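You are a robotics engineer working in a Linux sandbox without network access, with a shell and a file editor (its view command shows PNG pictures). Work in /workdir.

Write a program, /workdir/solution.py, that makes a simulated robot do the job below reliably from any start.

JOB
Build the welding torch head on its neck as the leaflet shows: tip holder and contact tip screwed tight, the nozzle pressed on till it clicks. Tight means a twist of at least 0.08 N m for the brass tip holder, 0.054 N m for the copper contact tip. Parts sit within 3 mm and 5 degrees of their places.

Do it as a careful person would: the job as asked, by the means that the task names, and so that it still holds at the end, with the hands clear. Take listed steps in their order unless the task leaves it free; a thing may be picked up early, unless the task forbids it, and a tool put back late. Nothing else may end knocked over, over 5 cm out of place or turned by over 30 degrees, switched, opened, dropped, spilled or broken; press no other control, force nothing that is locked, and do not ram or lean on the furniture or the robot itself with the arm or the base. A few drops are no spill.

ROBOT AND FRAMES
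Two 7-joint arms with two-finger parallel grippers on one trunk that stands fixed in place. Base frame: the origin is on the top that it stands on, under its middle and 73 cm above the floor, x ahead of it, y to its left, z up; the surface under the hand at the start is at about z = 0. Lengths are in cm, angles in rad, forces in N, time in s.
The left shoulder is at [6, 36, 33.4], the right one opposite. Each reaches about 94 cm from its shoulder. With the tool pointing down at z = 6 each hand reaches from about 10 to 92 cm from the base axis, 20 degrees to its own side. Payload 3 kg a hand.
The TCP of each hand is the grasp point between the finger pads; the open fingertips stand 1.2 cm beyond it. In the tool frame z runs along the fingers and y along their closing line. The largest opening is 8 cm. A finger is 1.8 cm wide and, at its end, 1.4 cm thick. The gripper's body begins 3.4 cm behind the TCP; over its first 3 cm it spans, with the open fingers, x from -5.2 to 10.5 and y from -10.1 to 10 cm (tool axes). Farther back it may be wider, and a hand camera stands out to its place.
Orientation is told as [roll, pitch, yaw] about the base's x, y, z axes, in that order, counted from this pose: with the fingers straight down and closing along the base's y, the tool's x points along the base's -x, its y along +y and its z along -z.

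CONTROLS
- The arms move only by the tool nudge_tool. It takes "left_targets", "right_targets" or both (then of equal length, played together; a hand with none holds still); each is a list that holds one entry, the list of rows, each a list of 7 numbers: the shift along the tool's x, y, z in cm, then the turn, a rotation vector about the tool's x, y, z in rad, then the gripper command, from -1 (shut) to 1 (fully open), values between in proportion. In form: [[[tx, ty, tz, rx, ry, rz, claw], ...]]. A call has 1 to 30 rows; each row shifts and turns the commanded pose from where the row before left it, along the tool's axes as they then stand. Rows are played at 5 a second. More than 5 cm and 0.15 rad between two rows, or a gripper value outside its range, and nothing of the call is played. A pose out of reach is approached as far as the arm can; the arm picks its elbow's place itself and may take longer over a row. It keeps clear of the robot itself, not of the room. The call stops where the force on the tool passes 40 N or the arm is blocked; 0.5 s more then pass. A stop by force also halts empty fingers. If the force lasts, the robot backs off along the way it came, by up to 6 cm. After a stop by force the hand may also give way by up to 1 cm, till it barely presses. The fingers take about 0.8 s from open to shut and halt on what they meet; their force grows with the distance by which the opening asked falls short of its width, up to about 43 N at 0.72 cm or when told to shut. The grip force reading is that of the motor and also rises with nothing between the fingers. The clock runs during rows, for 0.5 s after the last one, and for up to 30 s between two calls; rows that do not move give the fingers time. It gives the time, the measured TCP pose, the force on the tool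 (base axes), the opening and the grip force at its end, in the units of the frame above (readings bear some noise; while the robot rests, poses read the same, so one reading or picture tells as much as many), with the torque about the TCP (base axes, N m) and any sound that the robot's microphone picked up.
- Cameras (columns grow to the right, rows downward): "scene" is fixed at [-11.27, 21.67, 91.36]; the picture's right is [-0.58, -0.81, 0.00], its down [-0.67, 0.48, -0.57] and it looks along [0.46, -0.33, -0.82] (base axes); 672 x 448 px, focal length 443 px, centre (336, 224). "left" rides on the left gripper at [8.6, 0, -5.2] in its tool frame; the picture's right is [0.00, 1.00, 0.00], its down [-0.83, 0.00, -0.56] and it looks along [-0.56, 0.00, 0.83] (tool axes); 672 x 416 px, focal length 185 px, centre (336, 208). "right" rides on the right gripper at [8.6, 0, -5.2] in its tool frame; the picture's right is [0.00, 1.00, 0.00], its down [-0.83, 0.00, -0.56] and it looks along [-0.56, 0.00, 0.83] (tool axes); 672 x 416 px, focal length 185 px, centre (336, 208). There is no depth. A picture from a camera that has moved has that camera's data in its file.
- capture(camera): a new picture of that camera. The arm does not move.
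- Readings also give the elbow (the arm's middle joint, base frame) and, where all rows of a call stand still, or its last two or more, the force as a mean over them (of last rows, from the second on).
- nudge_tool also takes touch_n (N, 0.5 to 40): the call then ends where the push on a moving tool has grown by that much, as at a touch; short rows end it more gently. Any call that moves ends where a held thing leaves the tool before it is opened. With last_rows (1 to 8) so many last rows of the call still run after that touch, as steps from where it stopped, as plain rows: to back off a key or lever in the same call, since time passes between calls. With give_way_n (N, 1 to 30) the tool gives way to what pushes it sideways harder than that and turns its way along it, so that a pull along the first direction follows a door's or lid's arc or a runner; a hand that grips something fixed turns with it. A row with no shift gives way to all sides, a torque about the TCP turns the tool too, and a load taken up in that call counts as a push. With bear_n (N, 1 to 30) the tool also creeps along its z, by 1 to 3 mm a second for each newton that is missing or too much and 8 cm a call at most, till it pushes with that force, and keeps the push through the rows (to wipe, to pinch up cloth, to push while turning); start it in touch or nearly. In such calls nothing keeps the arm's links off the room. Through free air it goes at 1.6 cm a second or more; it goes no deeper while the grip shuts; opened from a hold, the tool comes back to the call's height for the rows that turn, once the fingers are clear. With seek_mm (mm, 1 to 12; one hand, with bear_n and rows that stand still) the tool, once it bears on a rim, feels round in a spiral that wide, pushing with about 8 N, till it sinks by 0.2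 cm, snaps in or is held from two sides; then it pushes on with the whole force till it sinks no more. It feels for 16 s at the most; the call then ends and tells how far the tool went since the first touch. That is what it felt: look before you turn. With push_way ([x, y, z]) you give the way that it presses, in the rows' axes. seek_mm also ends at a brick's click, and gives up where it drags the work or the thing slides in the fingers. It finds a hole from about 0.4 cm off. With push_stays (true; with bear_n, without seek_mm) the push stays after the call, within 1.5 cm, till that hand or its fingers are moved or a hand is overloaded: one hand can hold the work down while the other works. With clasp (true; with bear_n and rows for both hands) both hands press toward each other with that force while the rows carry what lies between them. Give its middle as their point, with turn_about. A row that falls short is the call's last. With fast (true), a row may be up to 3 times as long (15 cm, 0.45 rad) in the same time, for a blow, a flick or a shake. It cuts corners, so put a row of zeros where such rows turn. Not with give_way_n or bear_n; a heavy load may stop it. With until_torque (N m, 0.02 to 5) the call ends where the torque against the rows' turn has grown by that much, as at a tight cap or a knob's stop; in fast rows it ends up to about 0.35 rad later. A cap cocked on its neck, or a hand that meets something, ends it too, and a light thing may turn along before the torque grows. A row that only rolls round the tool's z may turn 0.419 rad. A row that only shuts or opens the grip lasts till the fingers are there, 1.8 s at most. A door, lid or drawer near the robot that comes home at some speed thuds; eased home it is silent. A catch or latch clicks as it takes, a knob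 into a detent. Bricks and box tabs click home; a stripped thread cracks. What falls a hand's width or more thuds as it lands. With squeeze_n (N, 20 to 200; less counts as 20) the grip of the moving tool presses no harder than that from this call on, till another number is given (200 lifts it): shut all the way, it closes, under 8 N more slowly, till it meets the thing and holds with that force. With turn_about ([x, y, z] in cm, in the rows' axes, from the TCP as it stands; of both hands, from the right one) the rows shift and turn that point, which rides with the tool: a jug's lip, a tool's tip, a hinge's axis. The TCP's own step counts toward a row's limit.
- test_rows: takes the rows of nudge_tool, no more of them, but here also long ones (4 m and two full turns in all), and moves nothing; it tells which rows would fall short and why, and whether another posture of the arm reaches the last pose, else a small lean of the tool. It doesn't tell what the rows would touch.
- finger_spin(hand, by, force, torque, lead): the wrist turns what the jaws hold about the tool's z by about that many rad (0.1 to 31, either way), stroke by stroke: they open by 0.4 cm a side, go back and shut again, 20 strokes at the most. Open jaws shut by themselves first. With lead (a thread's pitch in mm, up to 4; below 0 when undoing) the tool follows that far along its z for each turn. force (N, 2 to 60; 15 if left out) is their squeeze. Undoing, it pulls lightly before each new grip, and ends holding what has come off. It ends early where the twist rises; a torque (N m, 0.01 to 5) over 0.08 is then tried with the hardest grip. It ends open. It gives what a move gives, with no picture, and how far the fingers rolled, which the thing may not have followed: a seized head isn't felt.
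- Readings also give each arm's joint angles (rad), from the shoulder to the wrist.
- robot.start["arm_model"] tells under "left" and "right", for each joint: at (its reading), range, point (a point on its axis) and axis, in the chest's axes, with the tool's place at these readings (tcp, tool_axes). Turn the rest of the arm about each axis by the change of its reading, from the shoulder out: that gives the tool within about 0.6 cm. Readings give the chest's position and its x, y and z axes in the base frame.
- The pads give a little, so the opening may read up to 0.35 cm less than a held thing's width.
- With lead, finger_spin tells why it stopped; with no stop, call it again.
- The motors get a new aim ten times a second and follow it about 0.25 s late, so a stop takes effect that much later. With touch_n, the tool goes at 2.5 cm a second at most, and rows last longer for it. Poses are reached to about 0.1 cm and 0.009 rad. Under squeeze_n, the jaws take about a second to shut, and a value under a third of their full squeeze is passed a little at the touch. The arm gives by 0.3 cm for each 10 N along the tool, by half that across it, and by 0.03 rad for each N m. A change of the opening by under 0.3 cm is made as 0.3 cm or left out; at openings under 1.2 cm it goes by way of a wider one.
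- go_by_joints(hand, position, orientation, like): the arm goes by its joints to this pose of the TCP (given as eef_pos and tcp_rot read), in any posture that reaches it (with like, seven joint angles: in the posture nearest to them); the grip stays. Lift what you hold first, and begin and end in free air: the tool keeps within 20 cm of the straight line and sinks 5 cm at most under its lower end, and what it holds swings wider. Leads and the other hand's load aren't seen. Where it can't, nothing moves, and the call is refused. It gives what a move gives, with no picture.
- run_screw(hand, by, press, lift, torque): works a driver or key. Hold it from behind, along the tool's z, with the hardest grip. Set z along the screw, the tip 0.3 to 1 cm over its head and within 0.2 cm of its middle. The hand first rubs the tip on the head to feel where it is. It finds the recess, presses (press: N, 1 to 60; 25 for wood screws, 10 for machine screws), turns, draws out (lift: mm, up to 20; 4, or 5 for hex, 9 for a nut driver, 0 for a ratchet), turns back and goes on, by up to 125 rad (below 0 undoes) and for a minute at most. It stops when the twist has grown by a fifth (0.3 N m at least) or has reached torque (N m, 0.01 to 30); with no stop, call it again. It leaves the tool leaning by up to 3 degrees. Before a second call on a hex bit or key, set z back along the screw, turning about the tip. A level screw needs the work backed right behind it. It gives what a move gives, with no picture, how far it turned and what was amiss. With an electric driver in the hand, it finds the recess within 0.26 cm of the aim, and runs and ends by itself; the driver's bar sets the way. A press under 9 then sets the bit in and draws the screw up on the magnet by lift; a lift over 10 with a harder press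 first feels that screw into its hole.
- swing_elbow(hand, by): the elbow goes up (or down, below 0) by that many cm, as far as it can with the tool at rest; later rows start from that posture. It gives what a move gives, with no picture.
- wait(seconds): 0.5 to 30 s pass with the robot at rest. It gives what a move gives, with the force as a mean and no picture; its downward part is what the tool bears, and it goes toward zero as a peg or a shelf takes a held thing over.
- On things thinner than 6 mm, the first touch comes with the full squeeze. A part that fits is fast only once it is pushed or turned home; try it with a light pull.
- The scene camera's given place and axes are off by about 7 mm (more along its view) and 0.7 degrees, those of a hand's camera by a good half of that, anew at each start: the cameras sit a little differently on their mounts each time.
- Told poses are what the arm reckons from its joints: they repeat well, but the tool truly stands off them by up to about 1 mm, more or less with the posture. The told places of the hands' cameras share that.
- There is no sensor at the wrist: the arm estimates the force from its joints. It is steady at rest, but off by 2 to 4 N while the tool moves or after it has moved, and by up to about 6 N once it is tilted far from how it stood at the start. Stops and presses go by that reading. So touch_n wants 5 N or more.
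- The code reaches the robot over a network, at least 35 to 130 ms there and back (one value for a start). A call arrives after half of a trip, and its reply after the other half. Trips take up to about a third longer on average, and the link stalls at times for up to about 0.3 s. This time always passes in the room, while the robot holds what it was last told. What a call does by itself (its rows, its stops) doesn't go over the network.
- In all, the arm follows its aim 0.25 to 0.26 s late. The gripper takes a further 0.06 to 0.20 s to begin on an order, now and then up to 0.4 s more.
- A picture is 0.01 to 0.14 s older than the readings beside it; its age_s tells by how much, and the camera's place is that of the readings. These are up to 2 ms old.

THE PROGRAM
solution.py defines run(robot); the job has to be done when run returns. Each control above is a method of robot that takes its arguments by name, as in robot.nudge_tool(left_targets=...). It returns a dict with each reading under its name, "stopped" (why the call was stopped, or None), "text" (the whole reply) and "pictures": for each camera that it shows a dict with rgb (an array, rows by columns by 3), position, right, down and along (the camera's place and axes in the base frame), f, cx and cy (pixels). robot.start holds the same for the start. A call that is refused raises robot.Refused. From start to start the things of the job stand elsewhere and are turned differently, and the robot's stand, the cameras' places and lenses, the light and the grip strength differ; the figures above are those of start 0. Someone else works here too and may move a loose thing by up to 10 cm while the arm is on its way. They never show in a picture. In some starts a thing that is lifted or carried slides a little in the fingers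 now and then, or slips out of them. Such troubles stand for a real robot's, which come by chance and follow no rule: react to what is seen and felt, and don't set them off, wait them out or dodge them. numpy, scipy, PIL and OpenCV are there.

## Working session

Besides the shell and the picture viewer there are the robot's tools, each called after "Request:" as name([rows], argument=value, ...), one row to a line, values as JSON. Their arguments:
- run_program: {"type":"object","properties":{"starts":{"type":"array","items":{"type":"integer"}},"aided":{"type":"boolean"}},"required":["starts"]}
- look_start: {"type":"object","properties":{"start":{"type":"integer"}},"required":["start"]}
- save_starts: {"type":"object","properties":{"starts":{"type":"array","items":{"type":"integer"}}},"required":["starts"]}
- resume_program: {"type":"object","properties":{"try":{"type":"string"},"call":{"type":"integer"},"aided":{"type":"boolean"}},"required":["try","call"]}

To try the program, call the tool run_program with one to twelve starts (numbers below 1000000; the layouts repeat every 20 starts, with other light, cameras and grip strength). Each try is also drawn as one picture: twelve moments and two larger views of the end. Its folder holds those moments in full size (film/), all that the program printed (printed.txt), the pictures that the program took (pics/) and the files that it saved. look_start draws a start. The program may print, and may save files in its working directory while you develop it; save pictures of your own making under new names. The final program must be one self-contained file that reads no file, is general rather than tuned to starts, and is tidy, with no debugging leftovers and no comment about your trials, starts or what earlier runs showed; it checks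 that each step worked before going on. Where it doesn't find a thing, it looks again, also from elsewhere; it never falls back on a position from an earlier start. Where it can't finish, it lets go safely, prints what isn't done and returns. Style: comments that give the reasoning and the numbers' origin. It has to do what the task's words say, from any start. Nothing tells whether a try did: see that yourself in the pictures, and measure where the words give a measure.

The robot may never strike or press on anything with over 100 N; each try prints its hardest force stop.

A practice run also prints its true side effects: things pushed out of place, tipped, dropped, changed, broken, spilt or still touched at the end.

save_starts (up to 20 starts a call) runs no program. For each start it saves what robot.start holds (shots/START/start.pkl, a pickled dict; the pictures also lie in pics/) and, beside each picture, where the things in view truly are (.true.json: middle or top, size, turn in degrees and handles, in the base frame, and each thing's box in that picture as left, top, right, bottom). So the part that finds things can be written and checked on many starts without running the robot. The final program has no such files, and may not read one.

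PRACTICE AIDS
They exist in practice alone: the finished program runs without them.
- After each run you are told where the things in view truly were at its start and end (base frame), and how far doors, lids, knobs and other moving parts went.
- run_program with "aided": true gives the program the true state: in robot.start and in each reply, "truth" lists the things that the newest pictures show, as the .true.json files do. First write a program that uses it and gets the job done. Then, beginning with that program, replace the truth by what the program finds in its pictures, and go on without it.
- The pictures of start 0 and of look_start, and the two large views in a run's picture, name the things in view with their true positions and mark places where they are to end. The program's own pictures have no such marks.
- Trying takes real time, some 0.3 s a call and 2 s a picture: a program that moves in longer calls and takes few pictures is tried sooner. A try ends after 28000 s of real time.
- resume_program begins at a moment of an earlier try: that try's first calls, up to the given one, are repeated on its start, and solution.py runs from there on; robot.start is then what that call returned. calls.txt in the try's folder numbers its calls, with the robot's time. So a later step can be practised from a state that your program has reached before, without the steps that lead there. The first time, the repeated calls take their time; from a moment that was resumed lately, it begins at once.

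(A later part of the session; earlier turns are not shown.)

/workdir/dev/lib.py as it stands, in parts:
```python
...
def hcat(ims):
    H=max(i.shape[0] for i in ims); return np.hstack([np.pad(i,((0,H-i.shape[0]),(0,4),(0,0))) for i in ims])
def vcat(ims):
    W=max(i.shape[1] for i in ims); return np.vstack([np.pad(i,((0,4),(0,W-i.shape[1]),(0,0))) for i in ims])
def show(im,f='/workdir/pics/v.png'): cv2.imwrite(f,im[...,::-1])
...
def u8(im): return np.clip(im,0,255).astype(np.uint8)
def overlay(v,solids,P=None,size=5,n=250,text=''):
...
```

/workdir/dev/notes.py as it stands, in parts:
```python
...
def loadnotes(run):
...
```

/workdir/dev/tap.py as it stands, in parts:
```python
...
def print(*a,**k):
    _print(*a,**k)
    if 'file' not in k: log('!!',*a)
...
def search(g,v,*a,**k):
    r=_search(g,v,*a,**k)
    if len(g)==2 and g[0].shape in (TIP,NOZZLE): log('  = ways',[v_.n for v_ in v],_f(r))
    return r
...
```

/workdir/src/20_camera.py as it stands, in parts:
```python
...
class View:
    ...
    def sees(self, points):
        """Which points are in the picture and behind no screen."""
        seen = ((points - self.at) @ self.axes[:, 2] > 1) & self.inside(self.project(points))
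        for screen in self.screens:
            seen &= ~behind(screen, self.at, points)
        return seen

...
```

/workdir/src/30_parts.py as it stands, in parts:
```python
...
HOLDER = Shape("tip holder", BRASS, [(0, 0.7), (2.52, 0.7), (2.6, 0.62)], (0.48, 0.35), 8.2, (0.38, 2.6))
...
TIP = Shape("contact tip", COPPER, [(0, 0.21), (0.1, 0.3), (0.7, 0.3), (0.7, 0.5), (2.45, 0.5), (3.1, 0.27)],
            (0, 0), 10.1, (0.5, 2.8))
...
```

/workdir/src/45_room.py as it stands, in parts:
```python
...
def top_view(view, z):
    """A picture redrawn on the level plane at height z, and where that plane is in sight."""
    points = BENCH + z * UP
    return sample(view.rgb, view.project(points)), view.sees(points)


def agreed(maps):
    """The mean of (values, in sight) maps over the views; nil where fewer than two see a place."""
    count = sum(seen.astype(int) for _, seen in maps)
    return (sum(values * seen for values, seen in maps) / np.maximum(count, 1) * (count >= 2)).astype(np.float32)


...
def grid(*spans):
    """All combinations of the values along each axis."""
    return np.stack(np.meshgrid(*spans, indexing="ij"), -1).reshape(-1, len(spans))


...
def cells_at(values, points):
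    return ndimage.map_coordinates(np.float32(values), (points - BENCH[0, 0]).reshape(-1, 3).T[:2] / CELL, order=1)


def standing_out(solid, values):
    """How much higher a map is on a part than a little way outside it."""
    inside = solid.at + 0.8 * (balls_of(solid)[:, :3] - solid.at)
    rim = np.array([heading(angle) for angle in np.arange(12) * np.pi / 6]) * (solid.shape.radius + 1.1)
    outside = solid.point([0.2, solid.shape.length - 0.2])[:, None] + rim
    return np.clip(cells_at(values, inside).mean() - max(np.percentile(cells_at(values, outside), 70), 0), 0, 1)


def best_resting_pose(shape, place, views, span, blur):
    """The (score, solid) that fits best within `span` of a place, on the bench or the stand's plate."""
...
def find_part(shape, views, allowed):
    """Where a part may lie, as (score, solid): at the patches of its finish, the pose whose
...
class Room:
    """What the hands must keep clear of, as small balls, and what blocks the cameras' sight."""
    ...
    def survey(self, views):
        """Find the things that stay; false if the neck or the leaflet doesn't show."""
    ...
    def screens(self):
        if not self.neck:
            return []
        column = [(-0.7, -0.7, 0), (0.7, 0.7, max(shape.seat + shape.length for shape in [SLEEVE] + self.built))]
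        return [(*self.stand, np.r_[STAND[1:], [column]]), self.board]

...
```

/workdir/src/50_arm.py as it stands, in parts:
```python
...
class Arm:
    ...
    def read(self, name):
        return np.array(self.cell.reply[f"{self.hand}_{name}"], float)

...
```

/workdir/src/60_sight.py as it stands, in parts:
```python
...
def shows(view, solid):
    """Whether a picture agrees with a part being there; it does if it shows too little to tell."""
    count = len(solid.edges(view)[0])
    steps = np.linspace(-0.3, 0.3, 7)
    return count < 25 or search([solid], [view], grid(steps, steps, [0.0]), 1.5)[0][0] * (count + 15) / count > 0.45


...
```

```bash
cd /workdir && cat src/55_grasps.py src/60_sight.py; cat dev/tap.py dev/notes.py dev/st.py dev/brief.sh dev/replay.py dev/mkres.py
```

```text
# ---------------------------------------------------------------- choosing a grasp

class Grasp(NamedTuple):
    """A pose and an opening for the fingers, and what it is good for: "fit" (the part can go
    straight onto the neck), "pass" (to the other hand), "shift" (to a free place on the bench,
    and into a better pose) or "drag" (a fingertip draws it out of a corner, along `way`)."""
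    purpose: str
    p: np.ndarray
    R: np.ndarray
    opening: float
    cost: float
    way: np.ndarray = None


FINGER_GAP = 0.13  # under the fingertips, which reach 1.2 cm beyond the TCP and are 1.8 cm wide


def standing(solid):
    return abs(solid.axis[2]) > 0.85


def off_bench(grasp):
    sunk = FINGER_GAP - extent(grasp.p, grasp.R, gripper_boxes(grasp.opening)[:2])[0][2]
    return grasp._replace(p=grasp.p + UP * max(sunk, 0))


def grasps_from_above(solid):
    """A standing part by its upper end; in a tight place with the hand leaning, or higher up."""
    shape, upright = solid.shape, solid.axis[2] > 0
    height, up = (shape.top_grip, solid.axis) if upright else (shape.length - shape.top_grip, -solid.axis)
    for pitch, higher, yaw in grid(np.radians([0, 10, -10, 20, -20, -25, 30, 40]), [0, 0.4], np.radians(np.arange(0, 360, 15))):
        R = frame(-up, -heading(yaw)) @ turn([0, pitch, 0])
        # The pads' lower ends, 0.7 cm beyond the TCP, stay on the part's axis.
        p = solid.point(height) - 0.7 * (up + R[:, 2]) + higher * up
        yield off_bench(Grasp("fit" if upright else "shift", p, R, 2 * shape.radius + 1.4, 4 * abs(pitch) + 2 * higher))


def side_grasp(solid, purpose, height, opening, skew=0.0, pitch=0.0, cost=0.0):
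    """Over the point that far up a lying part. Without skew, the camera is at its bottom end."""
    over = unit(UP - solid.axis * solid.axis[2])
    R = turn(skew * over) @ frame(-over, -solid.axis) @ turn([0, pitch, 0])
    reach = 1.2 * np.cos(pitch) + 0.9 * abs(np.sin(pitch))
    p = solid.point(height) + over * max(reach + FINGER_GAP - solid.shape.radius, 0)
    return off_bench(Grasp(purpose, p, R, opening, cost))


def passing_grasps(solid):
    if solid.shape.low_grip:
        for lying in (solid, solid.flipped())[:1 + solid.shape.reversible]:
            for spare, cost in ((1.6, 0.0), (1.0, 0.5)):
                yield side_grasp(lying, "pass", solid.shape.low_grip, 2 * solid.shape.radius + spare, cost=cost)


def shifting_grasps(solid):
    """Any hold on a lying part. One that is askew turns the part as the fingers close."""
    length, width = solid.shape.length, 2 * solid.shape.radius
    for pitch, flip in grid(np.radians([0, -10, 10, -20, 20, 30, 40]), [0, np.pi]):
        for share, skew in grid([0.5, 0.3, 0.7, 0.15, 0.85], np.radians([0, -12, 12, -24, 24])):
            yield side_grasp(solid, "shift", share * length, width + 1.0 + 2.2 * abs(skew), skew + flip, pitch,
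                             abs(pitch) + 2 * abs(skew) + 3 * abs(share - 0.5))
        if length < 4:  # end to end; beside a wall, with only one half of the pads
            grasp = side_grasp(solid, "shift", length / 2, length + 1.0, np.pi / 2 + flip, pitch, abs(pitch) + 0.7)
            for aside in (0.0, -0.3, 0.3, -0.55, 0.55):
                yield grasp._replace(p=grasp.p + aside * np.cross(UP, solid.axis), cost=grasp.cost + 2 * abs(aside))


def freedom(points, things):
    """The room for a hand round some places, up to 6 cm: the level gap to each thing, less its height."""
    gaps = np.linalg.norm((things[:, :3] - points[..., None, :])[..., :2], axis=-1) - things[:, 3]
    return min(np.min(gaps - np.minimum(things[:, 2], 5)), 6)


def dragging_grasps(solid, things):
    """A fingertip pressed on a part draws it along, as the pad grips better than the bench does.
    Across its axis a lying part rolls instead: half as far as the finger goes, and as far again
    along the fingertip, which limits the way. The tips of both shut fingers serve, or one open one."""
    shape, rolls, slides = solid.shape, not standing(solid), [0, -3, 3, -6, 6]
    along = unit(solid.axis * [1, 1, 0]) if rolls else heading(0)
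    aside, spine = np.cross(UP, along), solid.point([0, shape.length / 2, shape.length])
    tops = (solid.point(np.array([0.5, 0.28, 0.72]) * shape.length) + shape.radius * UP if rolls
            else [solid.at + shape.length / 2 * UP])
    for yaw, pitch, finger in grid(np.radians(np.arange(0, 360, 30)), np.radians([0, -20, 20]), [0, -1, 1]):
        if rolls and pitch and abs(np.sin(yaw)) > 0.1:
            continue  # the edge of a leaning fingertip has to lie across the part
        R = turn(yaw * UP) @ frame(-UP, -along) @ turn([0, pitch, 0])
        tip = R @ [-0.9 * np.sign(pitch), 4.65 * finger, 1.2]
        half = np.min([0.9, 0.7 if finger else 1.4] / (np.abs(aside @ R[:, :2]) + 1e-6)) - 0.25
        for top, begin in [(top, begin) for top in tops for begin in ((0, -half, half) if rolls else (0,))]:
            p = top + begin * aside - tip
            if clearance(p, R, gripper_boxes(8.0 * abs(finger)), things) > 0.05:
                for slide, far in grid(slides, [0, -half - begin, half - begin] if rolls else slides)[1:]:
                    gain = freedom(spine + slide * along + far * aside, things)
                    yield Grasp("drag", p, R, 8.0 * abs(finger), abs(pitch) + abs(finger) / 2 - gain,
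                                slide * along + (1 + rolls) * far * aside)


def clear_grasps(solid, room):
    """Grasps at which the hand touches nothing else: the most useful kind first, and within a
    kind the easiest and roomiest."""
    things = room.obstacles(solid.at, solid.shape)

    def gap(grasp, shift=0.0):
        return min(clearance(grasp.p + shift, grasp.R, gripper_boxes(grasp.opening), things), 1.5)

    for kind in [grasps_from_above] if standing(solid) else [passing_grasps, shifting_grasps]:
        clear = [grasp for grasp in kind(solid) if gap(grasp) > 0.05]
        yield from sorted(clear, key=lambda grasp: grasp.cost - gap(grasp))
    for grasp in sorted(dragging_grasps(solid, things), key=lambda grasp: grasp.cost):
        if all(gap(grasp, share * grasp.way) > 0.05 for share in np.linspace(1, 0, 7)):
            yield grasp


def follow(grasp, old, new):
    """A grasp moved level with the part, when a closer look has placed that better."""
    R = np.eye(3) if standing(old) else bend(unit(old.axis * [1, 1, 0]), unit(new.axis * [1, 1, 0]))
    return grasp._replace(p=np.r_[(new.at + R @ (grasp.p - old.at))[:2], grasp.p[2]], R=R @ grasp.R)


def free_places(held, room):
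    """Poses at which a held part rests on the open bench, with room to take it from either end."""
    # The hand leans, as far as the bench lets it, so that the part lies level or stands. One that
    # would stand on its head, or a ring on its edge, is leant beyond its balance and left to topple.
    pitch = -((np.arctan2(held.axis[0], held.axis[2]) + np.pi / 4) % (np.pi / 2) - np.pi / 4)
    if abs(held.axis[1]) > 0.85:
        pitch = 0.0
    elif abs(held.axis[0]) > 0.7 if held.shape is RING else held.axis[2] > 0.7 and not held.shape.reversible:
        pitch += 0.7
    lean = turn([0, np.clip(pitch, -0.3, 0.7), 0])
    height = -balls_of(held.out_of(np.zeros(3), TOOL_DOWN @ lean))[:, 2].min()
    # Nearer the robot than this, the arms get in each other's way.
    places = grid(np.arange(20, 39, 2.0), np.arange(-24, 25, 2.0), [0.0])
    places = places[(cells_at(ndimage.binary_erosion(room.open_bench, iterations=15), places) > 0.5)
                    & (np.hypot(places[:, 0] - 6, np.abs(places[:, 1]) - 36) > 26)]
    things = room.obstacles(np.array([28, 0, 0]), held.shape)
    places = sorted(places, key=lambda place: 0.1 * np.linalg.norm(place - [28, 0, 0]) - freedom(place, things))
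    for least in (1.5, 0.3):
        for place in places:
            for yaw in (np.pi / 2, -np.pi / 2, 0.0, np.pi):
                R = down(yaw) @ lean
                p = off_bench(Grasp("shift", place - R @ held.at * [1, 1, 0] + height * UP, R, 6.0, 0.0)).p
                later = [clearance(place + 1.4 * UP, down(yaw + flip), gripper_boxes(6.0), things) for flip in (0, np.pi)]
                if clearance(p, R, gripper_boxes(6.0), things) > 0.3 and min(later) > least:
                    yield p, R


# ---------------------------------------------------------------- close looks

def viewpoints(solid, room):
    """Poses of the open hand from which its camera sees a part, the nearest first; last those
    from which the view is flat, or the stand hides some of it."""
    along = 0.0 if standing(solid) else np.arctan2(solid.axis[1], solid.axis[0])
    yaws, second_best = along + np.radians([0, 180, 90, -90, 45, -45, 135, -135]), []
    for z, short, yaw in grid([5, 8, 11, 15, 20], [1, -3, 7], yaws):
        p, R = solid.at + z * UP - short * heading(yaw), down(yaw)
        hidden = np.any([behind(screen, p + R @ CAMERA_AT, balls_of(solid)[:, :3]) for screen in room.screens()], 0)
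        if hidden.mean() < 0.6 and room.clearance(p, R, 8.0) > 1.5:
            if hidden.mean() < 0.1 and short < 7:
                yield p, R
            else:
                second_best.append((p, R))
    yield from second_best


def shows(view, solid):
    """Whether a picture agrees with a part being there; it does if it shows too little to tell."""
    count = len(solid.edges(view)[0])
    steps = np.linspace(-0.3, 0.3, 7)
    return count < 25 or search([solid], [view], grid(steps, steps, [0.0]), 1.5)[0][0] * (count + 15) / count > 0.45


def wide_bore_votes(solid, views):
    """Above nil if the tip holder's bottom end shows the wide bore, or its top the narrow one.

    Outward from a dark mouth the picture brightens: 0.40 cm from the axis at the wide bore, 0.26 cm
    at the narrow one. From afar, blur makes the wide one look narrow, so near views count far more."""
    u, v = across(solid.axis)
    circle = np.array([np.cos(angle) * u + np.sin(angle) * v for angle in np.arange(24) * np.pi / 12])
    shifts = grid(*[np.linspace(-0.1, 0.1, 7)] * 2) @ [u, v]
    circles = shifts[:, None, None] + np.array([0.35, 0.45, 0.21, 0.31])[:, None, None] * circle
    votes = 0.0
    for sign, centre in zip((1, -1), solid.point([0, HOLDER.length])):
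        facing = [view for view in views
                  if -sign * unit(view.at - centre) @ solid.axis > 0.45 and view.sees(centre + 0.6 * circle).all()]
        if facing:
            view = min(facing, key=lambda view: np.linalg.norm(view.at - centre))
            green = np.log(sample(view.rgb, view.project(centre + circles))[..., 1] + 3)
            wide, narrow = np.median(green[:, 1::2] - green[:, ::2], 2).max(0)
            likeness = (wide - narrow) / (abs(wide) + abs(narrow) + 0.02)  # over 0.1 if wide, under -0.35 if not
            votes += sign * (likeness + 0.15) * (10 / np.linalg.norm(view.at - centre)) ** 8
    return votes


def settle(solid, views):
    """Refit a loose part to close views, the right way round."""
    shape, loosely = solid.shape, [0.2, 0.2, 0.2, 0.1, 0.1, 0.1]
    guesses = [solid, solid.flipped()] if shape in (TIP, NOZZLE) else [solid]
    # Only from the side does the tip's stub have another outline than its cone.
    square = [view for view in views if abs(unit(view.at - solid.at) @ solid.axis) < 0.4] or views
    solid = search([refine(guess, views, np.eye(3), loosely, (5, 3, 2, 1.5))[0] for guess in guesses], square)[0][1]
    # A part that is nearly level or upright on the bench or the plate is exactly so.
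    axis = UP * np.sign(solid.axis[2]) if standing(solid) else unit(solid.axis * [1, 1, 0])
    height = shape.length / 2 if standing(solid) else shape.radius
    for floor in (0.0, PLATE):
        if axis @ solid.axis > np.cos(0.2) and abs(solid.at[2] - height - floor) < 0.3:
            resting = Solid(shape, np.r_[solid.at[:2], height + floor], axis)
            solid = refine(resting, views, np.eye(3), [0.2, 0.2, 0.05, 1e-3, 1e-3, 0.1])[0]
    if shape.reversible:
        return solid.flipped() if solid.axis[2] < -0.85 else solid
    return solid.flipped() if shape is HOLDER and wide_bore_votes(solid, views) < 0 else solid


def refit_held(solid, view, p, R):
    """A held part after a look by the hand that holds it.

    Between the pads it can only slide and swing. One camera can't tell a slide from a shift
    along the line of sight, so it is taken to have slid the way that its weight pulls, and only
    if that fits clearly better than any place within 0.12 cm of where it was."""
    steps = np.linspace(-0.12, 0.12, 7)
    stayed = search([solid], [view], grid(steps / 2, steps, [0.0]) @ view.axes.T)[0][0]
    fall = unit(R[:, 1] * R[2, 1] - UP)
    swings = [turn(angle * R[:, 1]) for angle in np.arange(-0.7, 0.71, 0.05)]
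    guesses = [Solid(solid.shape, p + S @ (solid.at - p), S @ solid.axis) for S in swings]
    score, moved = search(guesses, [view], np.outer(np.arange(-0.3, 1.5, 0.05), fall))[0]
    if score < max(stayed + 0.08, 0.4):
        return solid
    return refine(moved, [view], frame(fall, R[:, 1]), [1e-3, 0.03, 0.2, 0.05, 1e-3, 1e-3])[0]


def wall_share(solid, view):
    """How much of the wall that an upright part turns to the camera has the part's colour."""
    shape, front = solid.shape, (view.at - solid.at)
    height, angle = grid(np.linspace(0.15, 0.85, 8) * shape.length, np.linspace(-0.7, 0.7, 7)).T
    out = np.array([heading(a) for a in angle + np.arctan2(front[1], front[0])])
    wall = solid.point(height) + np.interp(height - shape.length / 2, shape.s, shape.r)[:, None] * out
    rgb = sample(view.rgb, view.project(wall)[None])
    # What a pale part covers on the neck is brass, red or copper.
    like = shape.finish.shows(rgb) if shape.finish.mix else np.ptp(rgb, axis=-1) < 0.25 * rgb.max(-1)
    seen = view.sees(wall)
    return np.sum(like * seen) / max(seen.sum(), 1)


def find_on_neck(seated, views):
    """A part where it stands on the neck, at or above its seat; None if it doesn't show there."""
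    score, solid = search([seated._replace(at=seated.at + lift * UP) for lift in np.arange(-0.3, 5.5, 0.1)],
                          views, grid([-0.1, 0, 0.1], [-0.1, 0, 0.1], [0.0]), 1.5)[0]
    solid = refine(solid, views, np.eye(3), [0.1, 0.1, 0.2, 0.02, 0.02, 1e-3])[0]
    # Outline and colour add up to over 1.5 if it is there, and otherwise to under 1.
    return solid if search([solid], views)[0][0] + np.mean([wall_share(solid, view) for view in views]) > 1.25 else None


# ---- development only: records every call
import pickle as _pk, time as _tm, traceback as _tb
np.set_printoptions(precision=2, suppress=True, linewidth=200)
def log(*a):
    with open('log.txt','a') as f: print(*a,file=f)
_NOTES=[]; _T=[None]
def _f(x):
    if isinstance(x,Solid): return '%s@%s/%s'%(x.shape.name.split()[-1],x.at.round(2),x.axis.round(3))
    if isinstance(x,Grasp): return '%s p%s rpy%s op%.1f c%.2f'%(x.purpose,x.p.round(2),np.degrees(Rotation.from_matrix(x.R@TOOL_DOWN).as_euler('xyz')).round(),x.opening,x.cost)
    if isinstance(x,Arm): return x.hand
    if isinstance(x,Shape): return x.name
    if isinstance(x,View): return 'v%d'%x.n
    if isinstance(x,(tuple,list)): return '('+', '.join(_f(y) for y in x)+')'
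    if isinstance(x,(float,np.floating)): return '%.3f'%x
    if isinstance(x,Cell): return ''
    return str(x).replace('\n','')[:60]
def _plain(x):
    if isinstance(x,Solid): return ('solid',x.shape.name,x.at,x.axis)
    if isinstance(x,View): return ('view',x.n)
    if isinstance(x,(Arm,Cell,Shape,Grasp)): return _f(x)
    if isinstance(x,(tuple,list)): return [_plain(y) for y in x]
    return x
def _wrap(owner,name,args=True,enter=False):
    g=owner if isinstance(owner,dict) else None
    fn=g[name] if g is not None else getattr(owner,name)
    def w(*a,**k):
        if enter: log('>>',name,_f(a) if args else '')
        A=_plain(a); t=_tm.process_time(); r=fn(*a,**k)
        if not enter: log('  =',name,_f(a) if args else '','->',_f(r),'%.1fs'%(_tm.process_time()-t)); _NOTES.append((name,A,_plain(r)))
        return r
    if g is not None: g[name]=w
    else: setattr(owner,name,w)
for _n in _WRAP_FUNCS if '_WRAP_FUNCS' in globals() else ('settle','shows','refit_held','find_on_neck','wide_bore_votes'):
    if _n in globals(): _wrap(globals(),_n)
for _n in ('choose_grasp',): _wrap(Cell,_n)
for _n in ('survey','measure_neck','inspect','straddle','set_down','hand_over','put_on','screw','press','fit','recover','take_off','park'):
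    if hasattr(Cell,_n): _wrap(Cell,_n,enter=True)
_cal=calibrate
def calibrate(p):
    r=_cal(p); log('  = calibrate',r[0].round(3).tolist(),'%.2f'%r[1]); return r
_look=Arm.look; _VIEWS={}
def _lk(s):
    v=_look(s); v.n=len(_T[0].rec); _VIEWS[v.n]=(v.at,v.axes,v.screens,s.gain); return v
Arm.look=_lk
_loc=Room.locate
def _lc(s,views):
    t=_tm.process_time(); _loc(s,views); log('  = locate',*['%s%s'%(x.name.split()[-1],s.loose[x].at.round(1) if x in s.loose else None) for x in PARTS if x not in s.built],'%.0fs'%(_tm.process_time()-t))
Room.locate=_lc
_mn=Cell.measure_neck
def _m(s,a): _mn(s,a); log('  = neck',a.hand,a.neck.at.round(3).tolist())
Cell.measure_neck=_m
class _Tap:
    def __init__(s,r): s._r=r; s.start=r.start; s.Refused=r.Refused; s.rec=[]
    def __getattr__(s,n):
        def f(**k):
            short={a:(b if 'targets' not in a else len(b[0])) for a,b in k.items() if a not in('like','orientation','position','hand','camera','push_way')}
            try: r=getattr(s._r,n)(**k)
            except s.Refused as e:
                s.rec.append((n,k,('refused',str(e)))); log('#%d'%len(s.rec),n,'REFUSED',np.round(k.get('position',0),1),e); raise
            c=dict(r); c['pictures']={a:dict(b,rgb=cv2.imencode('.png',b['rgb'])[1]) for a,b in r.get('pictures',{}).items()}
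            s.rec.append((n,k,c))
            h=k.get('hand') or k.get('camera') or ('left' if 'left_targets' in k else 'right')
            if n=='test_rows': log('#%d'%len(s.rec),'test',h[0],r['text'][:3],r['text'].split('(row')[-1][:150].replace('\n',' '))
            elif n=='capture': log('#%d'%len(s.rec),'capture',h,' '.join('%s %s/%s'%(t['name'].split()[-1],t['centre'],t.get('tilt')) for t in r.get('truth',[]) if t['name'].split()[-1] in('ring','holder','diffuser','tip','nozzle')))
            else: log('#%d'%len(s.rec),n[:5],h[0],'t',r['t'],r[h+'_eef_pos'],r[h+'_tcp_rot'],'op',r[h+'_opening'],'F',r[h+'_wrist_force'],*['%s=%s'%(a.replace('left_','').replace('right_','')[:7],b) for a,b in short.items()],(r['stopped'] or '')[:70],*['%s: %s'%(a,b) for a,b in r.items() if not a.startswith(('left','right','chest','text','truth','pict','stop')) and a!='t'])
            return r
        return f
_run=run
def run(robot):
    t=_T[0]=_Tap(robot)
    try: _run(t)
    finally: _pk.dump((robot.start,t.rec),open('rec.pkl','wb')); _pk.dump((_NOTES,_VIEWS),open('notes.pkl','wb'))
_print=print
def print(*a,**k):
    _print(*a,**k)
    if 'file' not in k: log('!!',*a)
_search=search
def search(g,v,*a,**k):
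    r=_search(g,v,*a,**k)
    if len(g)==2 and g[0].shape in (TIP,NOZZLE): log('  = ways',[v_.n for v_ in v],_f(r))
    return r
_grip=Arm.grip
def _g(s,solid): _grip(s,solid); log('  = grip',_f(solid),'held',_f(s.held))
Arm.grip=_g
exec(open('/workdir/dev/lib.py').read())
SH={s.name:s for s in PARTS+(NECK,)}
def loadnotes(run):
    start,rec=pickle.load(open(f'/workdir/runs/{run}/rec.pkl','rb'))
    N,V=pickle.load(open(f'/workdir/runs/{run}/notes.pkl','rb'))
    views={}
    for n,(at,axes,screens,gain) in V.items():
        _,k,r=rec[n-1]; c=dict(r['pictures'][k['camera']]); c['rgb']=cv2.imdecode(c['rgb'],1)
        v=View(c,at,axes,screens,gain); v.n=n; v.truth=r.get('truth',[]); v.hand=k['camera']; views[n]=v
    def un(x):
        if isinstance(x,tuple) and x and isinstance(x[0],str):
            if x[0]=='solid': return Solid(SH[x[1]],x[2],x[3])
            if x[0]=='view': return views[x[1]]
        if isinstance(x,list): return [un(y) for y in x]
        return x
    return [(n,un(a),un(r)) for n,a,r in N],views,rec
"""offline: state(run,call) -> cell built from the present src"""
import glob,pickle,numpy as np
np.set_printoptions(precision=2,suppress=True,linewidth=200)
for _f_ in sorted(glob.glob('/workdir/src/*.py'))+['/workdir/dev/restore.py']: exec(compile(open(_f_).read(),_f_,'exec'),globals())
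class _R:
    start=None
    class Refused(Exception): pass
def state(run,call): return restore(_R(),pickle.load(open(f'/workdir/runs/{run}/state{call}.pkl','rb')))
#!/bin/bash
# brief.sh run : the steps, troubles and stops of a run
grep -nE '^>> (surv|set_down|take_off|hand_over)|^!!|REFUSED|passed its limit|blocked|heard|find_on_neck|= locate|went since|choose_grasp' /workdir/runs/$1*/log.txt | sed -E 's/find_on_neck .* -> /on neck /; s/choose_grasp \(, ([a-z]+)@(\[[^]]*\]).* -> \((.*) p\[.*rpy(.*) op.*/\1 \2 \3 \4/; s/(#[0-9]+) nudge (.) .*(stopped in row . \([a-z]* hand\): (.{12})).*went since the first touch:/\1 \2 seek: \4/; s/(#[0-9]+) nudge (.) t [0-9.]+ (\[[^]]*\]).*(heard.*)/\1 \2 \3 \4/' | cut -c1-${2:-150}
"""replay.py RUN CALL [CALL..]: replays a tapped run offline and saves the cell's state after these calls (tap numbering)"""
import pickle,sys,os,cv2,numpy as np,copy
run=sys.argv[1]; stops=sorted(map(int,sys.argv[2:]))
start,rec=pickle.load(open(f'/workdir/runs/{run}/rec.pkl','rb'))
os.makedirs('/tmp/rp',exist_ok=True); os.chdir('/tmp/rp')
src=open(f'/workdir/runs/{run}/solution.py').read().split('# ---- development only')[0]
ns={'__name__':'sol','print':lambda *a,**k:None}; exec(src,ns)
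cells=[]; init=ns['Cell'].__init__
def _i(s,r): init(s,r); cells.append(s)
ns['Cell'].__init__=_i
def plain(x):
    if isinstance(x,ns['Solid']): return ('solid',x.shape.name,x.at,x.axis)
    if isinstance(x,ns['Shape']): return ('shape',x.name)
    if isinstance(x,ns['Arm']): return ('arm',x.hand)
    if isinstance(x,dict): return ('dict',[(plain(k),plain(v)) for k,v in x.items()])
    if isinstance(x,list): return [plain(y) for y in x]
    return x
class Refused(Exception): pass
class Fake:
    def __init__(s): s.start=start; s.Refused=Refused; s.i=0
    def __getattr__(s,n):
        def f(**k):
            if s.i in stops:
                c=cells[0]
                st=dict(model={a:b for a,b in start.items() if a not in('pictures','truth')},reply={a:b for a,b in c.reply.items() if a not in('pictures','truth')},
                        cell={a:plain(b) for a,b in vars(c).items() if a not in('robot','reply','room','arms')},
                        room={a:plain(b) for a,b in vars(c.room).items()},arms=[{a:plain(b) for a,b in vars(m).items() if a not in('cell','joints')} for m in c.arms])
                pickle.dump(st,open(f'/workdir/runs/{run}/state{s.i}.pkl','wb')); print('saved',s.i,'call no.',s.i-sum(isinstance(r[2],tuple) for r in rec[:s.i]))
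                if s.i==stops[-1]: os._exit(0)
            name,kk,r=rec[s.i]; s.i+=1; assert name==n,(s.i,name,n)
            if isinstance(r,tuple): raise Refused(r[1])
            r=dict(r); r['pictures']={a:dict(b,rgb=cv2.imdecode(b['rgb'],1)) for a,b in r.get('pictures',{}).items()}
            return r
        return f
ns['run'](Fake())
"""mkres.py RUN CALL SCRIPT: solution.py = src + tap + the state after that call + SCRIPT (uses cell, left, right, robot)"""
import sys,glob,base64,zlib,textwrap,os,subprocess
run,call,script=sys.argv[1:4]
f=f'/workdir/runs/{run}/state{call}.pkl'
if not os.path.exists(f): subprocess.run(['python3','/workdir/dev/replay.py',run,call])
s=''.join(open(x).read() for x in sorted(glob.glob('/workdir/src/*.py'))+['/workdir/dev/tap.py','/workdir/dev/restore.py'])
s+='import base64,zlib\n_ST=%r\n'%base64.b64encode(zlib.compress(open(f,'rb').read()))
s+='def _run(robot):\n    cell=restore(robot,_pk.loads(zlib.decompress(base64.b64decode(_ST)))); left,right=cell.arms\n'+textwrap.indent(open(script).read(),'    ')
compile(s,'x','exec'); open('/workdir/solution.py','w').write(s)
```

```bash
cd /workdir && cat dev/lib.py; dev/brief.sh 047_start113 | head -30; echo; dev/brief.sh 047_start116 | head -60; ls runs/047_start113 runs/047_start116
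```

```text
import glob,pickle,sys
for _f in sorted(glob.glob('/workdir/src/*.py')): exec(compile(open(_f).read(),_f,'exec'))
np.set_printoptions(precision=3,suppress=True,linewidth=170)
def loadlog(f,cal=None):
    L=pickle.load(open(f,'rb')); E={}
    for h in ('left','right'):
        P=[(c,c['open']) for c in L if c['hand']==h and c['tag']=='cal']
        if P: E[h],q=calibrate(P); print(h,E[h],round(q,2))
        elif cal: E[h]=cal[h]
    for c in L:
        if c['hand'] in E:
            p,R=c['tool']; a,A=mounted(E[c['hand']]); c['view']=View(c,p+R@a,R@A)
    return L,E
def rect(v,P,axis,w,lo,hi,S=150):
    """rectify onto plane through axis facing camera, with grid"""
    P=np.array(P,float); axis=unit(np.array(axis,float)); e=unit(np.cross(axis,v.at-P))
    xs=np.arange(-w,w,1/S)+.5/S; zs=np.arange(hi,lo,-1/S)-.5/S
    X=P+xs[None,:,None]*e+zs[:,None,None]*axis
    im=cv2.remap(v.rgb,(v.project(X)-.5).astype(np.float32),None,cv2.INTER_CUBIC)
    for x in np.arange(-int(w*2)/2,w,.5):
        for z in np.arange(np.ceil(lo*2)/2,hi,.5):
            cv2.circle(im,(int((x+w)*S),int((hi-z)*S)),2 if (x%1==0 and z%1==0) else 1,(255,0,0),-1)
    for z in np.arange(np.ceil(lo),hi): cv2.putText(im,'%g'%z,(2,int((hi-z)*S)+4),0,.45,(255,255,0),1)
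    return im
def hcat(ims):
    H=max(i.shape[0] for i in ims); return np.hstack([np.pad(i,((0,H-i.shape[0]),(0,4),(0,0))) for i in ims])
def vcat(ims):
    W=max(i.shape[1] for i in ims); return np.vstack([np.pad(i,((0,4),(0,W-i.shape[1]),(0,0))) for i in ims])
def show(im,f='/workdir/pics/v.png'): cv2.imwrite(f,im[...,::-1])
def zoom(v,P,size=4,n=400,up=(0,0,1)):
    P=np.asarray(P,float); a=unit(P-v.at); r=unit(np.cross(a,up)); d=np.cross(a,r)
    g=(np.arange(n)+.5-n/2)/n*size; X=P+g[None,:,None]*r+g[:,None,None]*d
    return cv2.remap(v.rgb,(v.project(X)-.5).astype(np.float32),None,cv2.INTER_CUBIC)
def plane(v,O,ex,ey,xr,yr,S=40,grid=1):
    xs=np.arange(xr[0],xr[1],1/S)+.5/S; ys=np.arange(yr[0],yr[1],1/S)+.5/S
    X=np.array(O,float)+xs[None,:,None]*np.array(ex)+ys[:,None,None]*np.array(ey)
    im=cv2.remap(v.rgb,(v.project(X)-.5).astype(np.float32),None,cv2.INTER_CUBIC)
    if grid:
      for x in np.arange(np.ceil(xr[0]),xr[1],grid):
        for y in np.arange(np.ceil(yr[0]),yr[1],grid):
            cv2.circle(im,(int((x-xr[0])*S),int((y-yr[0])*S)),3 if (x%5==0 and y%5==0) else 1,(255,255,0) if x==0 or y==0 else (255,0,0),-1)
    return im
def loadrec(run,cal=None):
    """views of a tapped run: list of dicts with n (call number), hand, view, truth"""
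    start,rec=pickle.load(open(f'/workdir/runs/{run}/rec.pkl','rb')); last=start; L=[]
    for i,(n,k,r) in enumerate(rec):
        if isinstance(r,tuple) or n=='test_rows': continue
        if n=='capture':
            h=k['camera']; c=dict(r['pictures'][h]); c['rgb']=cv2.imdecode(c['rgb'],1); c['hand']=h; c['n']=i+1; c['truth']=r.get('truth',[])
            if h!='scene':
                c['tool']=(np.array(last[h+'_eef_pos']),Rotation.from_euler('xyz',last[h+'_tcp_rot']).as_matrix()@TOOL_DOWN); c['open']=last[h+'_opening']
            L.append(c)
        else: last=r
    E={}
    for h in ('left','right'):
        P=[(c,c['open']) for c in L if c['hand']==h][:4]
        if cal: E[h]=cal[h]
        elif P: E[h],q=calibrate(P); E[h+'q']=round(q,2)
    for c in L:
        if c['hand'] in E:
            p,R=c['tool']; a,A=mounted(E[c['hand']]); c['view']=View(c,p+R@a,R@A,[(p,R,gripper_boxes(c['open'])[:5])])
    return L,E
def tru(c,name):
    for t in c['truth']:
        if t['name'].endswith(name): return t
def gains(L):
    G={}
    for c in L:
        if 'view' not in c: continue
        h=c['hand']
        if h not in G: G[h]=128/np.median(c['rgb'][100:260,150:520].reshape(-1,3),0)
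        v=c['view']; c['view']=View(c,v.at,v.axes,[(*c['tool'],gripper_boxes(c['open'])[:5])],G[h])
    return G
def u8(im): return np.clip(im,0,255).astype(np.uint8)
def overlay(v,solids,P=None,size=5,n=250,text=''):
    P=solids[0].at if P is None else np.asarray(P,float)
    u=v.project(P); d=max((P-v.at)@v.axes[:,2],1); w=size*v.f/d; s=n/w
    M=np.array([[s,0,n/2-s*(u[0]-.5)-.5],[0,s,n/2-s*(u[1]-.5)-.5]])
    im=u8(cv2.warpAffine(v.rgb,M,(n,n),flags=cv2.INTER_CUBIC))
    for so,col in zip(solids,((0,255,0),(255,0,255),(0,255,255),(255,255,0))):
        pts=so.edges(v)[0]
        for q in (v.project(pts)-u)*s+n/2-.5: cv2.circle(im,(int(q[0]*8),int(q[1]*8)),8,col,-1,cv2.LINE_AA,3)
    for i,t in enumerate(text.split('\n')): cv2.putText(im,t,(2,12+13*i),0,.4,(255,255,0),1)
    return im
def tiles(ims,n): return vcat([hcat(ims[i:i+n]) for i in range(0,len(ims),n)])
8:>> survey ()
55:  = locate ring[29.2 11.8  0.9] holder[24.5  4.2  1. ] diffuser[20.2 12.1  1. ] tipNone nozzle[33.6 -4.4  1. ] 21s
56:>> survey ()
78:  = locate ring[29.1 11.8  0.9] holder[24.5  4.2  1. ] diffuser[20.4 12.   1.3] tipNone nozzle[33.7 -4.4  1. ] 24s
79:>> survey ()
102:  = locate ring[29.1 11.7  1.5] holder[23.9  4.1  0.9] diffuser[20.1 12.2  1. ] tipNone nozzle[34.1 -4.6  1.1] 15s
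165:  = ring [29.78 11.79  0.41] right, fit [ -0.   0. -90.]
189:#163 r seek: it sank and  [0.23, 0.06, -1.11]
198:  = on neck ring@[32.01  1.96  7.52]/[-0. -0.  1.] 0.2s
231:  = holder [24.94  4.05  0.57] right, pass [   0.    0. -176.]
251:>> hand_over (, right)
288:#238 l seek: it sank and  [-0.01, 0.0, -0.01]
297:  = on neck holder@[32.05  2.03  9.94]/[-0.01  0.    1.  ] 0.1s
316:  = on neck holder@[32.04  2.02  9.41]/[-0.   -0.01  1.  ] 0.1s
343:  = diffuser [20.79 12.03  0.94] right, fit [ 0. -0. -0.]
368:#302 r seek: it sank and  [0.32, 0.19, -2.61]
377:  = on neck diffuser@[32.03  2.    9.29]/[-0.   -0.01  1.  ] 0.2s
380:>> survey ()
403:  = locate tipNone nozzle[34.2 -4.7  0.9] 8s
404:!! Attempt 1: the contact tip does not show.
409:>> survey ()
431:  = locate tipNone nozzle[33.6 -4.4  0.8] 9s
432:!! Attempt 2: the contact tip does not show.
437:>> survey ()
459:  = locate tipNone nozzle[34.  -4.7  1.3] 6s
460:!! Attempt 3: the contact tip does not show.
464:>> survey ()
486:  = locate tipNone nozzle[33.7 -4.5  1. ] 6s
487:!! Attempt 4: the contact tip does not show.
492:>> survey ()

8:>> survey ()
55:  = locate ring[33.2 12.8  0.6] holder[ 43.4 -13.4   0.7] diffuser[43.1 -7.1  1.1] tip[28.7  5.9  0.5] nozzle[21.6  2.9  1. ] 22s
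110:  = ring [33.25 12.77  0.58] right, fit [ -0.   0. -75.]
142:  = on neck ring@[36.93  2.01  7.61]/[-0.  0.  1.] 0.2s
172:!! Attempt 1: the tip holder is not where it was seen.
177:>> survey ()
200:  = locate holderNone diffuser[43.1 -7.   1.1] tip[28.7  5.9  0.5] nozzle[21.6  2.9  1.1] 12s
201:!! Attempt 2: the tip holder does not show.
205:>> survey ()
228:  = locate holder[ 21.5 -20.    0.3] diffuser[43.1 -7.1  1.1] tip[28.7  5.9  0.4] nozzle[21.6  2.9  1.1] 12s
255:!! Attempt 3: the tip holder is not where it was seen.
260:>> survey ()
283:  = locate holderNone diffuser[43.1 -7.1  1. ] tip[28.6  5.9  0.4] nozzle[21.6  2.9  1. ] 11s
284:!! Attempt 4: the tip holder does not show.
288:>> survey ()
310:  = locate holderNone diffuser[43.2 -7.1  1.1] tip[28.7  5.9  0.5] nozzle[21.6  3.   1. ] 11s
311:!! Attempt 5: the tip holder does not show.
316:>> survey ()
338:  = locate holder[ 21.4 -19.9   0.3] diffuser[43.1 -7.1  1.1] tip[28.7  5.9  0.4] nozzle[21.5  2.9  1.2] 14s
367:!! Attempt 6: the tip holder is not where it was seen.
372:>> survey ()
395:  = locate holder[ 21.4 -19.9   0.4] diffuser[43.1 -7.1  1.2] tip[28.7  5.9  0.5] nozzle[21.6  2.9  1.1] 15s
424:!! Attempt 7: the tip holder is not where it was seen.
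429:>> survey ()
452:  = locate holderNone diffuser[43.1 -7.   1.1] tip[28.8  5.9  0.5] nozzle[21.6  3.   1.1] 12s
453:!! Attempt 8: the tip holder does not show.
457:>> survey ()
480:  = locate holder[ 21.5 -19.9   0.3] diffuser[43.1 -7.1  1.1] tip[28.7  5.9  0.5] nozzle[21.6  3.   1.1] 17s
506:!! Attempt 9: the tip holder is not where it was seen.
511:>> survey ()
534:  = locate holderNone diffuser[43.1 -7.1  1.1] tip[28.7  5.9  0.4] nozzle[21.6  2.9  1.1] 11s
535:!! Attempt 10: the tip holder does not show.
539:>> survey ()
561:  = locate holderNone diffuser[43.1 -7.1  1.1] tip[28.7  5.9  0.4] nozzle[21.6  3.   1. ] 11s
562:!! Attempt 11: the tip holder does not show.
566:>> survey ()
589:  = locate holder[ 21.5 -19.9   0.3] diffuser[43.1 -7.1  1.1] tip[28.7  5.9  0.4] nozzle[21.6  3.   1.1] 14s
618:!! Attempt 12: the tip holder is not where it was seen.
623:>> survey ()
646:  = locate holder[ 21.5 -19.9   0.4] diffuser[43.1 -7.1  1.2] tip[28.7  5.9  0.4] nozzle[21.5  2.9  1.1] 19s
675:!! Attempt 13: the tip holder is not where it was seen.
680:>> survey ()
703:  = locate holderNone diffuser[43.2 -7.1  1.1] tip[28.7  5.9  0.4] nozzle[21.6  2.9  1. ] 12s
704:!! Attempt 14: the tip holder does not show.
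708:>> survey ()
731:  = locate holder[ 21.4 -19.9   0.3] diffuser[43.1 -7.1  1.1] tip[28.7  5.9  0.4] nozzle[21.5  2.9  1.1] 13s
756:!! Attempt 15: the tip holder is not where it was seen.
763:!! Not fitted: tip holder, gas diffuser, contact tip, gas nozzle.
runs/047_start113:
calls.txt
film
film.png
log.txt
notes.pkl
pics
printed.txt
rec.pkl
solution.py

runs/047_start116:
calls.txt
film
film.png
log.txt
notes.pkl
pics
printed.txt
rec.pkl
solution.py
```

```bash
cd /workdir && cat > /tmp/a.py <<'E'
exec(open('/workdir/dev/notes.py').read())
import sys
out=[]
for run,lo,hi,P,shape in (('047_start113',380,403,(18.8,-13,.5),TIP),('047_start116',177,200,(48.7,-21.4,.7),HOLDER)):
    N,V,rec=loadnotes(run)
    first=[V[n] for n in sorted(V)][:6]
    room=Room()
    for v in first: v.screens=v.screens[:2]
    room.survey(first)
    print(run,[v.n for v in first], room.board[0], cells_at(room.open_bench,np.array(P,float)))
    vs=[V[n] for n in sorted(V) if lo-70<n][:6]
    print([v.n for v in vs],[bool(v.sees(np.array(P,float))) for v in vs])
    top=agreed([(np.moveaxis(rgb,2,0),s) for rgb,s in (top_view(v,.5) for v in vs)])
    top=u8(np.moveaxis(top,0,2)).copy()
    e=room.open_bench^ndimage.binary_erosion(room.open_bench)
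    top[e]=(0,255,0)
    out.append(cv2.resize(top[::-1,::-1],None,fx=1.5,fy=1.5))
    out.append(hcat([overlay(v,[],P,6,180,str(v.n)) for v in vs]))
show(vcat([hcat([out[0],out[2]]),out[1],out[3]]))
E
python3 /tmp/a.py
```

```text
047_start113 [23, 25, 27, 46, 48, 50] [42.341  1.883  0.   ] [1.]
[316, 318, 320, 328, 330, 332] [True, True, False, True, True, False]
047_start116 [23, 25, 27, 46, 48, 50] [48.186  1.948  0.   ] [0.]
[109, 117, 119, 130, 138, 146] [False, False, False, False, False, False]
```

View /workdir/pics/v.png

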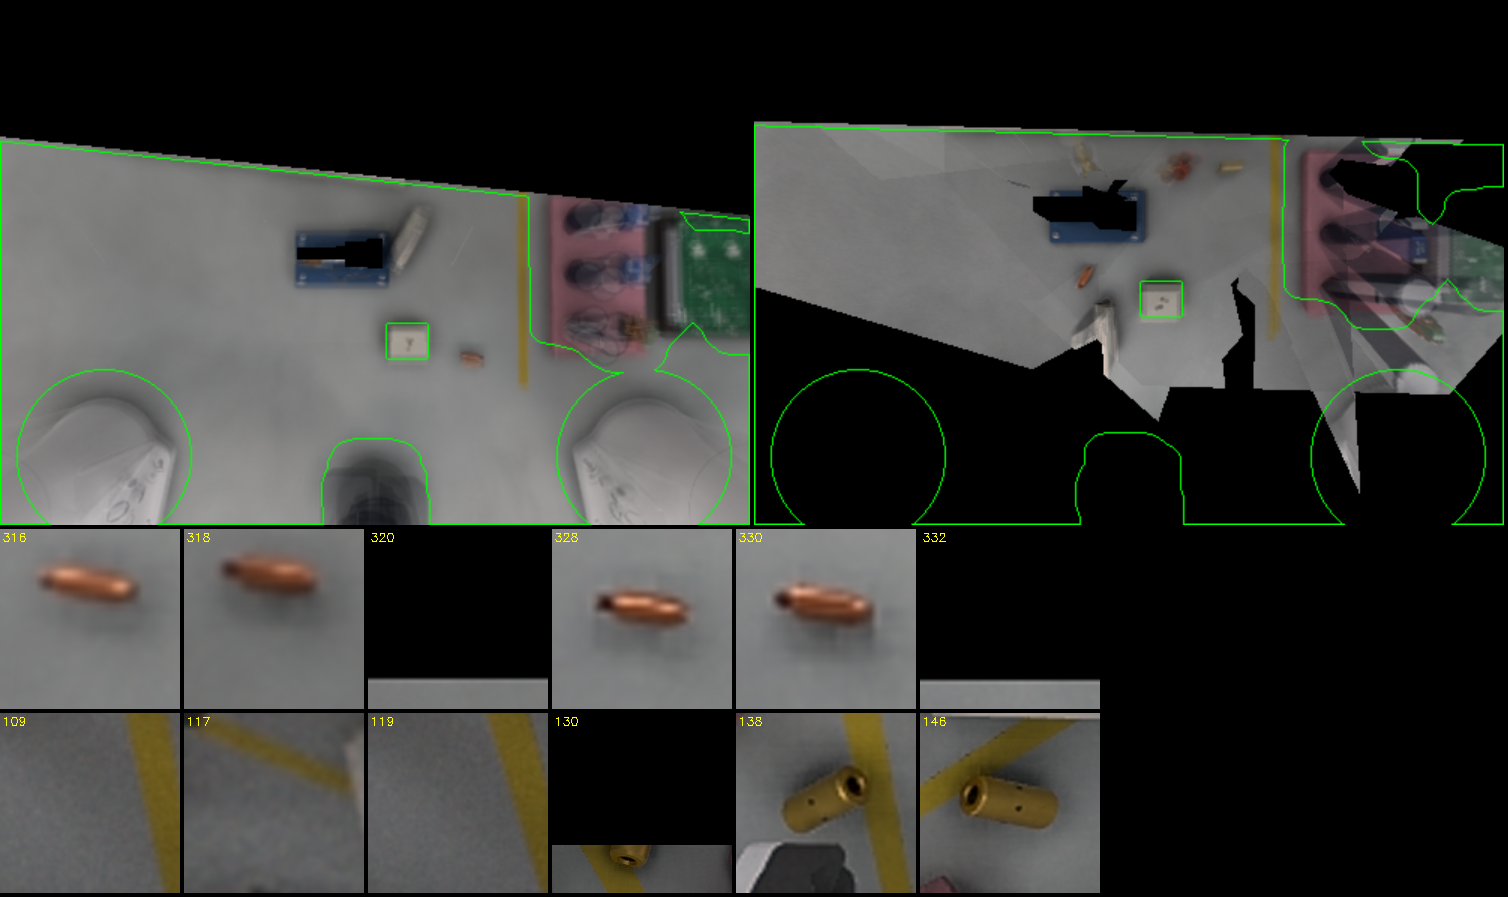

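```bash
cd /workdir && cat > /tmp/a.py <<'E'
exec(open('/workdir/dev/notes.py').read())
N,V,rec=loadnotes('047_start113')
first=[V[n] for n in sorted(V)][:6]
for v in first: v.screens=v.screens[:2]
room=Room(); room.survey(first)
P=np.array([18.8,-13,.5])
for vs in (first,[V[n] for n in sorted(V) if 310<n][:6]):
    for s,so in find_part(TIP,vs,room.open_bench): print(round(s,2),so.at,so.axis)
    seeing=sorted([v for v in vs if v.sees(P)],key=lambda v:np.linalg.norm(v.at-P))
    s,so=best_resting_pose(TIP,P*[1,1,0],seeing,.87,1.5); print('best',s,so)
    values = agreed([(TIP.finish.shows(rgb), seen) for rgb, seen in (top_view(view, TIP.radius + 0.3) for view in vs)])
    print('stand',standing_out(so,ndimage.grey_closing(values,5)))
    print([search([so],[v],grid(*[np.arange(-.5,.51,.1)]*2,[0.]))[0] for v in seeing])
    print([t for t in vs[0].truth if 'tip' in t['name']])
show(hcat([overlay(v,[so],P,6,300,str(v.n)) for v in seeing]))
E
python3 /tmp/a.py | sed 's/Solid(shape=<__main__.Shape object at 0x[0-9a-f]*>//g' | cut -c1-600
```

```text
0.22 [ 17.713 -12.972   1.21 ] [0.154 0.985 0.074]
0.22 [20.223 12.102  0.441] [-0.445  0.896  0.016]
0.32 [24.218  4.164  0.829] [-0.989 -0.144  0.036]
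0.3 [31.452  7.76   1.633] [ 0.053  0.084 -0.995]
best 0.4604680325972472 , at=array([ 18.114, -12.694,   1.111]), axis=array([-0.523, -0.851, -0.044]))
stand 0.5109743
[(np.float64(0.5961118627477575), , at=array([ 18.514, -12.694,   1.111]), axis=array([-0.523, -0.851, -0.044]))), (np.float64(0.626337782244816), , at=array([ 17.614, -12.894,   1.111]), axis=array([-0.523, -0.851, -0.044]))), (np.float64(0.6428256168543736), , at=array([ 17.714, -12.694,   1.111]), axis=array([-0.523, -0.851, -0.044]))), (np.float64(0.6497929164341518), , at=array([ 18.614, -12.594,   1.111]), axis=array([-0.523, -0.851, -0.044])))]
[{'name': 'brass tip holder', 'centre': [24.9, 4.1, 0.7], 'size': [1.4, 1.4, 2.6], 'yaw': -175.0, 'tilt': 90, 'foot_top_z': [0.0, 1.4]}, {'name': 'copper contact tip', 'centre': [18.8, -13.0, 0.5], 'size': [1.0, 1.0, 3.1], 'yaw': 82.0, 'tilt': 90, 'foot_top_z': [0.0, 1.0]}, {'name': 'contact tip rack', 'centre': [21.0, -4.5, 0.6], 'size': [5.0, 4.0, 1.2], 'yaw': -90.0, 'tilt': 0, 'foot_top_z': [0.0, 1.2]}]
0.26 [ 18.036 -12.519   1.295] [ 0.246 -0.95  -0.193]
0.25 [31.507  8.133  0.471] [-0.227 -0.974 -0.012]
best 0.3103003348073652 , at=array([ 17.606, -13.003,   1.15 ]), axis=array([0.137, 0.989, 0.06 ]))
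stand 0.46671876
[(np.float64(0.6558858235677083), , at=array([ 18.106, -13.003,   1.15 ]), axis=array([0.137, 0.989, 0.06 ]))), (np.float64(0.759377688453311), , at=array([ 17.606, -12.903,   1.15 ]), axis=array([0.137, 0.989, 0.06 ]))), (np.float64(0.7931748170119065), , at=array([ 17.606, -12.703,   1.15 ]), axis=array([0.137, 0.989, 0.06 ]))), (np.float64(0.5486891663190231), , at=array([ 18.106, -12.903,   1.15 ]), axis=array([0.137, 0.989, 0.06 ])))]
[{'name': 'brass tip holder', 'centre': [32.0, 2.0, 9.5], 'size': [1.4, 1.4, 2.6], 'yaw': -59.0, 'tilt': 0, 'foot_top_z': [8.2, 10.8]}, {'name': 'copper contact tip', 'centre': [18.8, -13.0, 0.5], 'size': [1.0, 1.0, 3.1], 'yaw': 82.0, 'tilt': 90, 'foot_top_z': [0.0, 1.0]}, {'name': 'contact tip rack', 'centre': [21.0, -4.5, 0.6], 'size': [5.0, 4.0, 1.2], 'yaw': -90.0, 'tilt': 0, 'foot_top_z': [0.0, 1.2]}]
```

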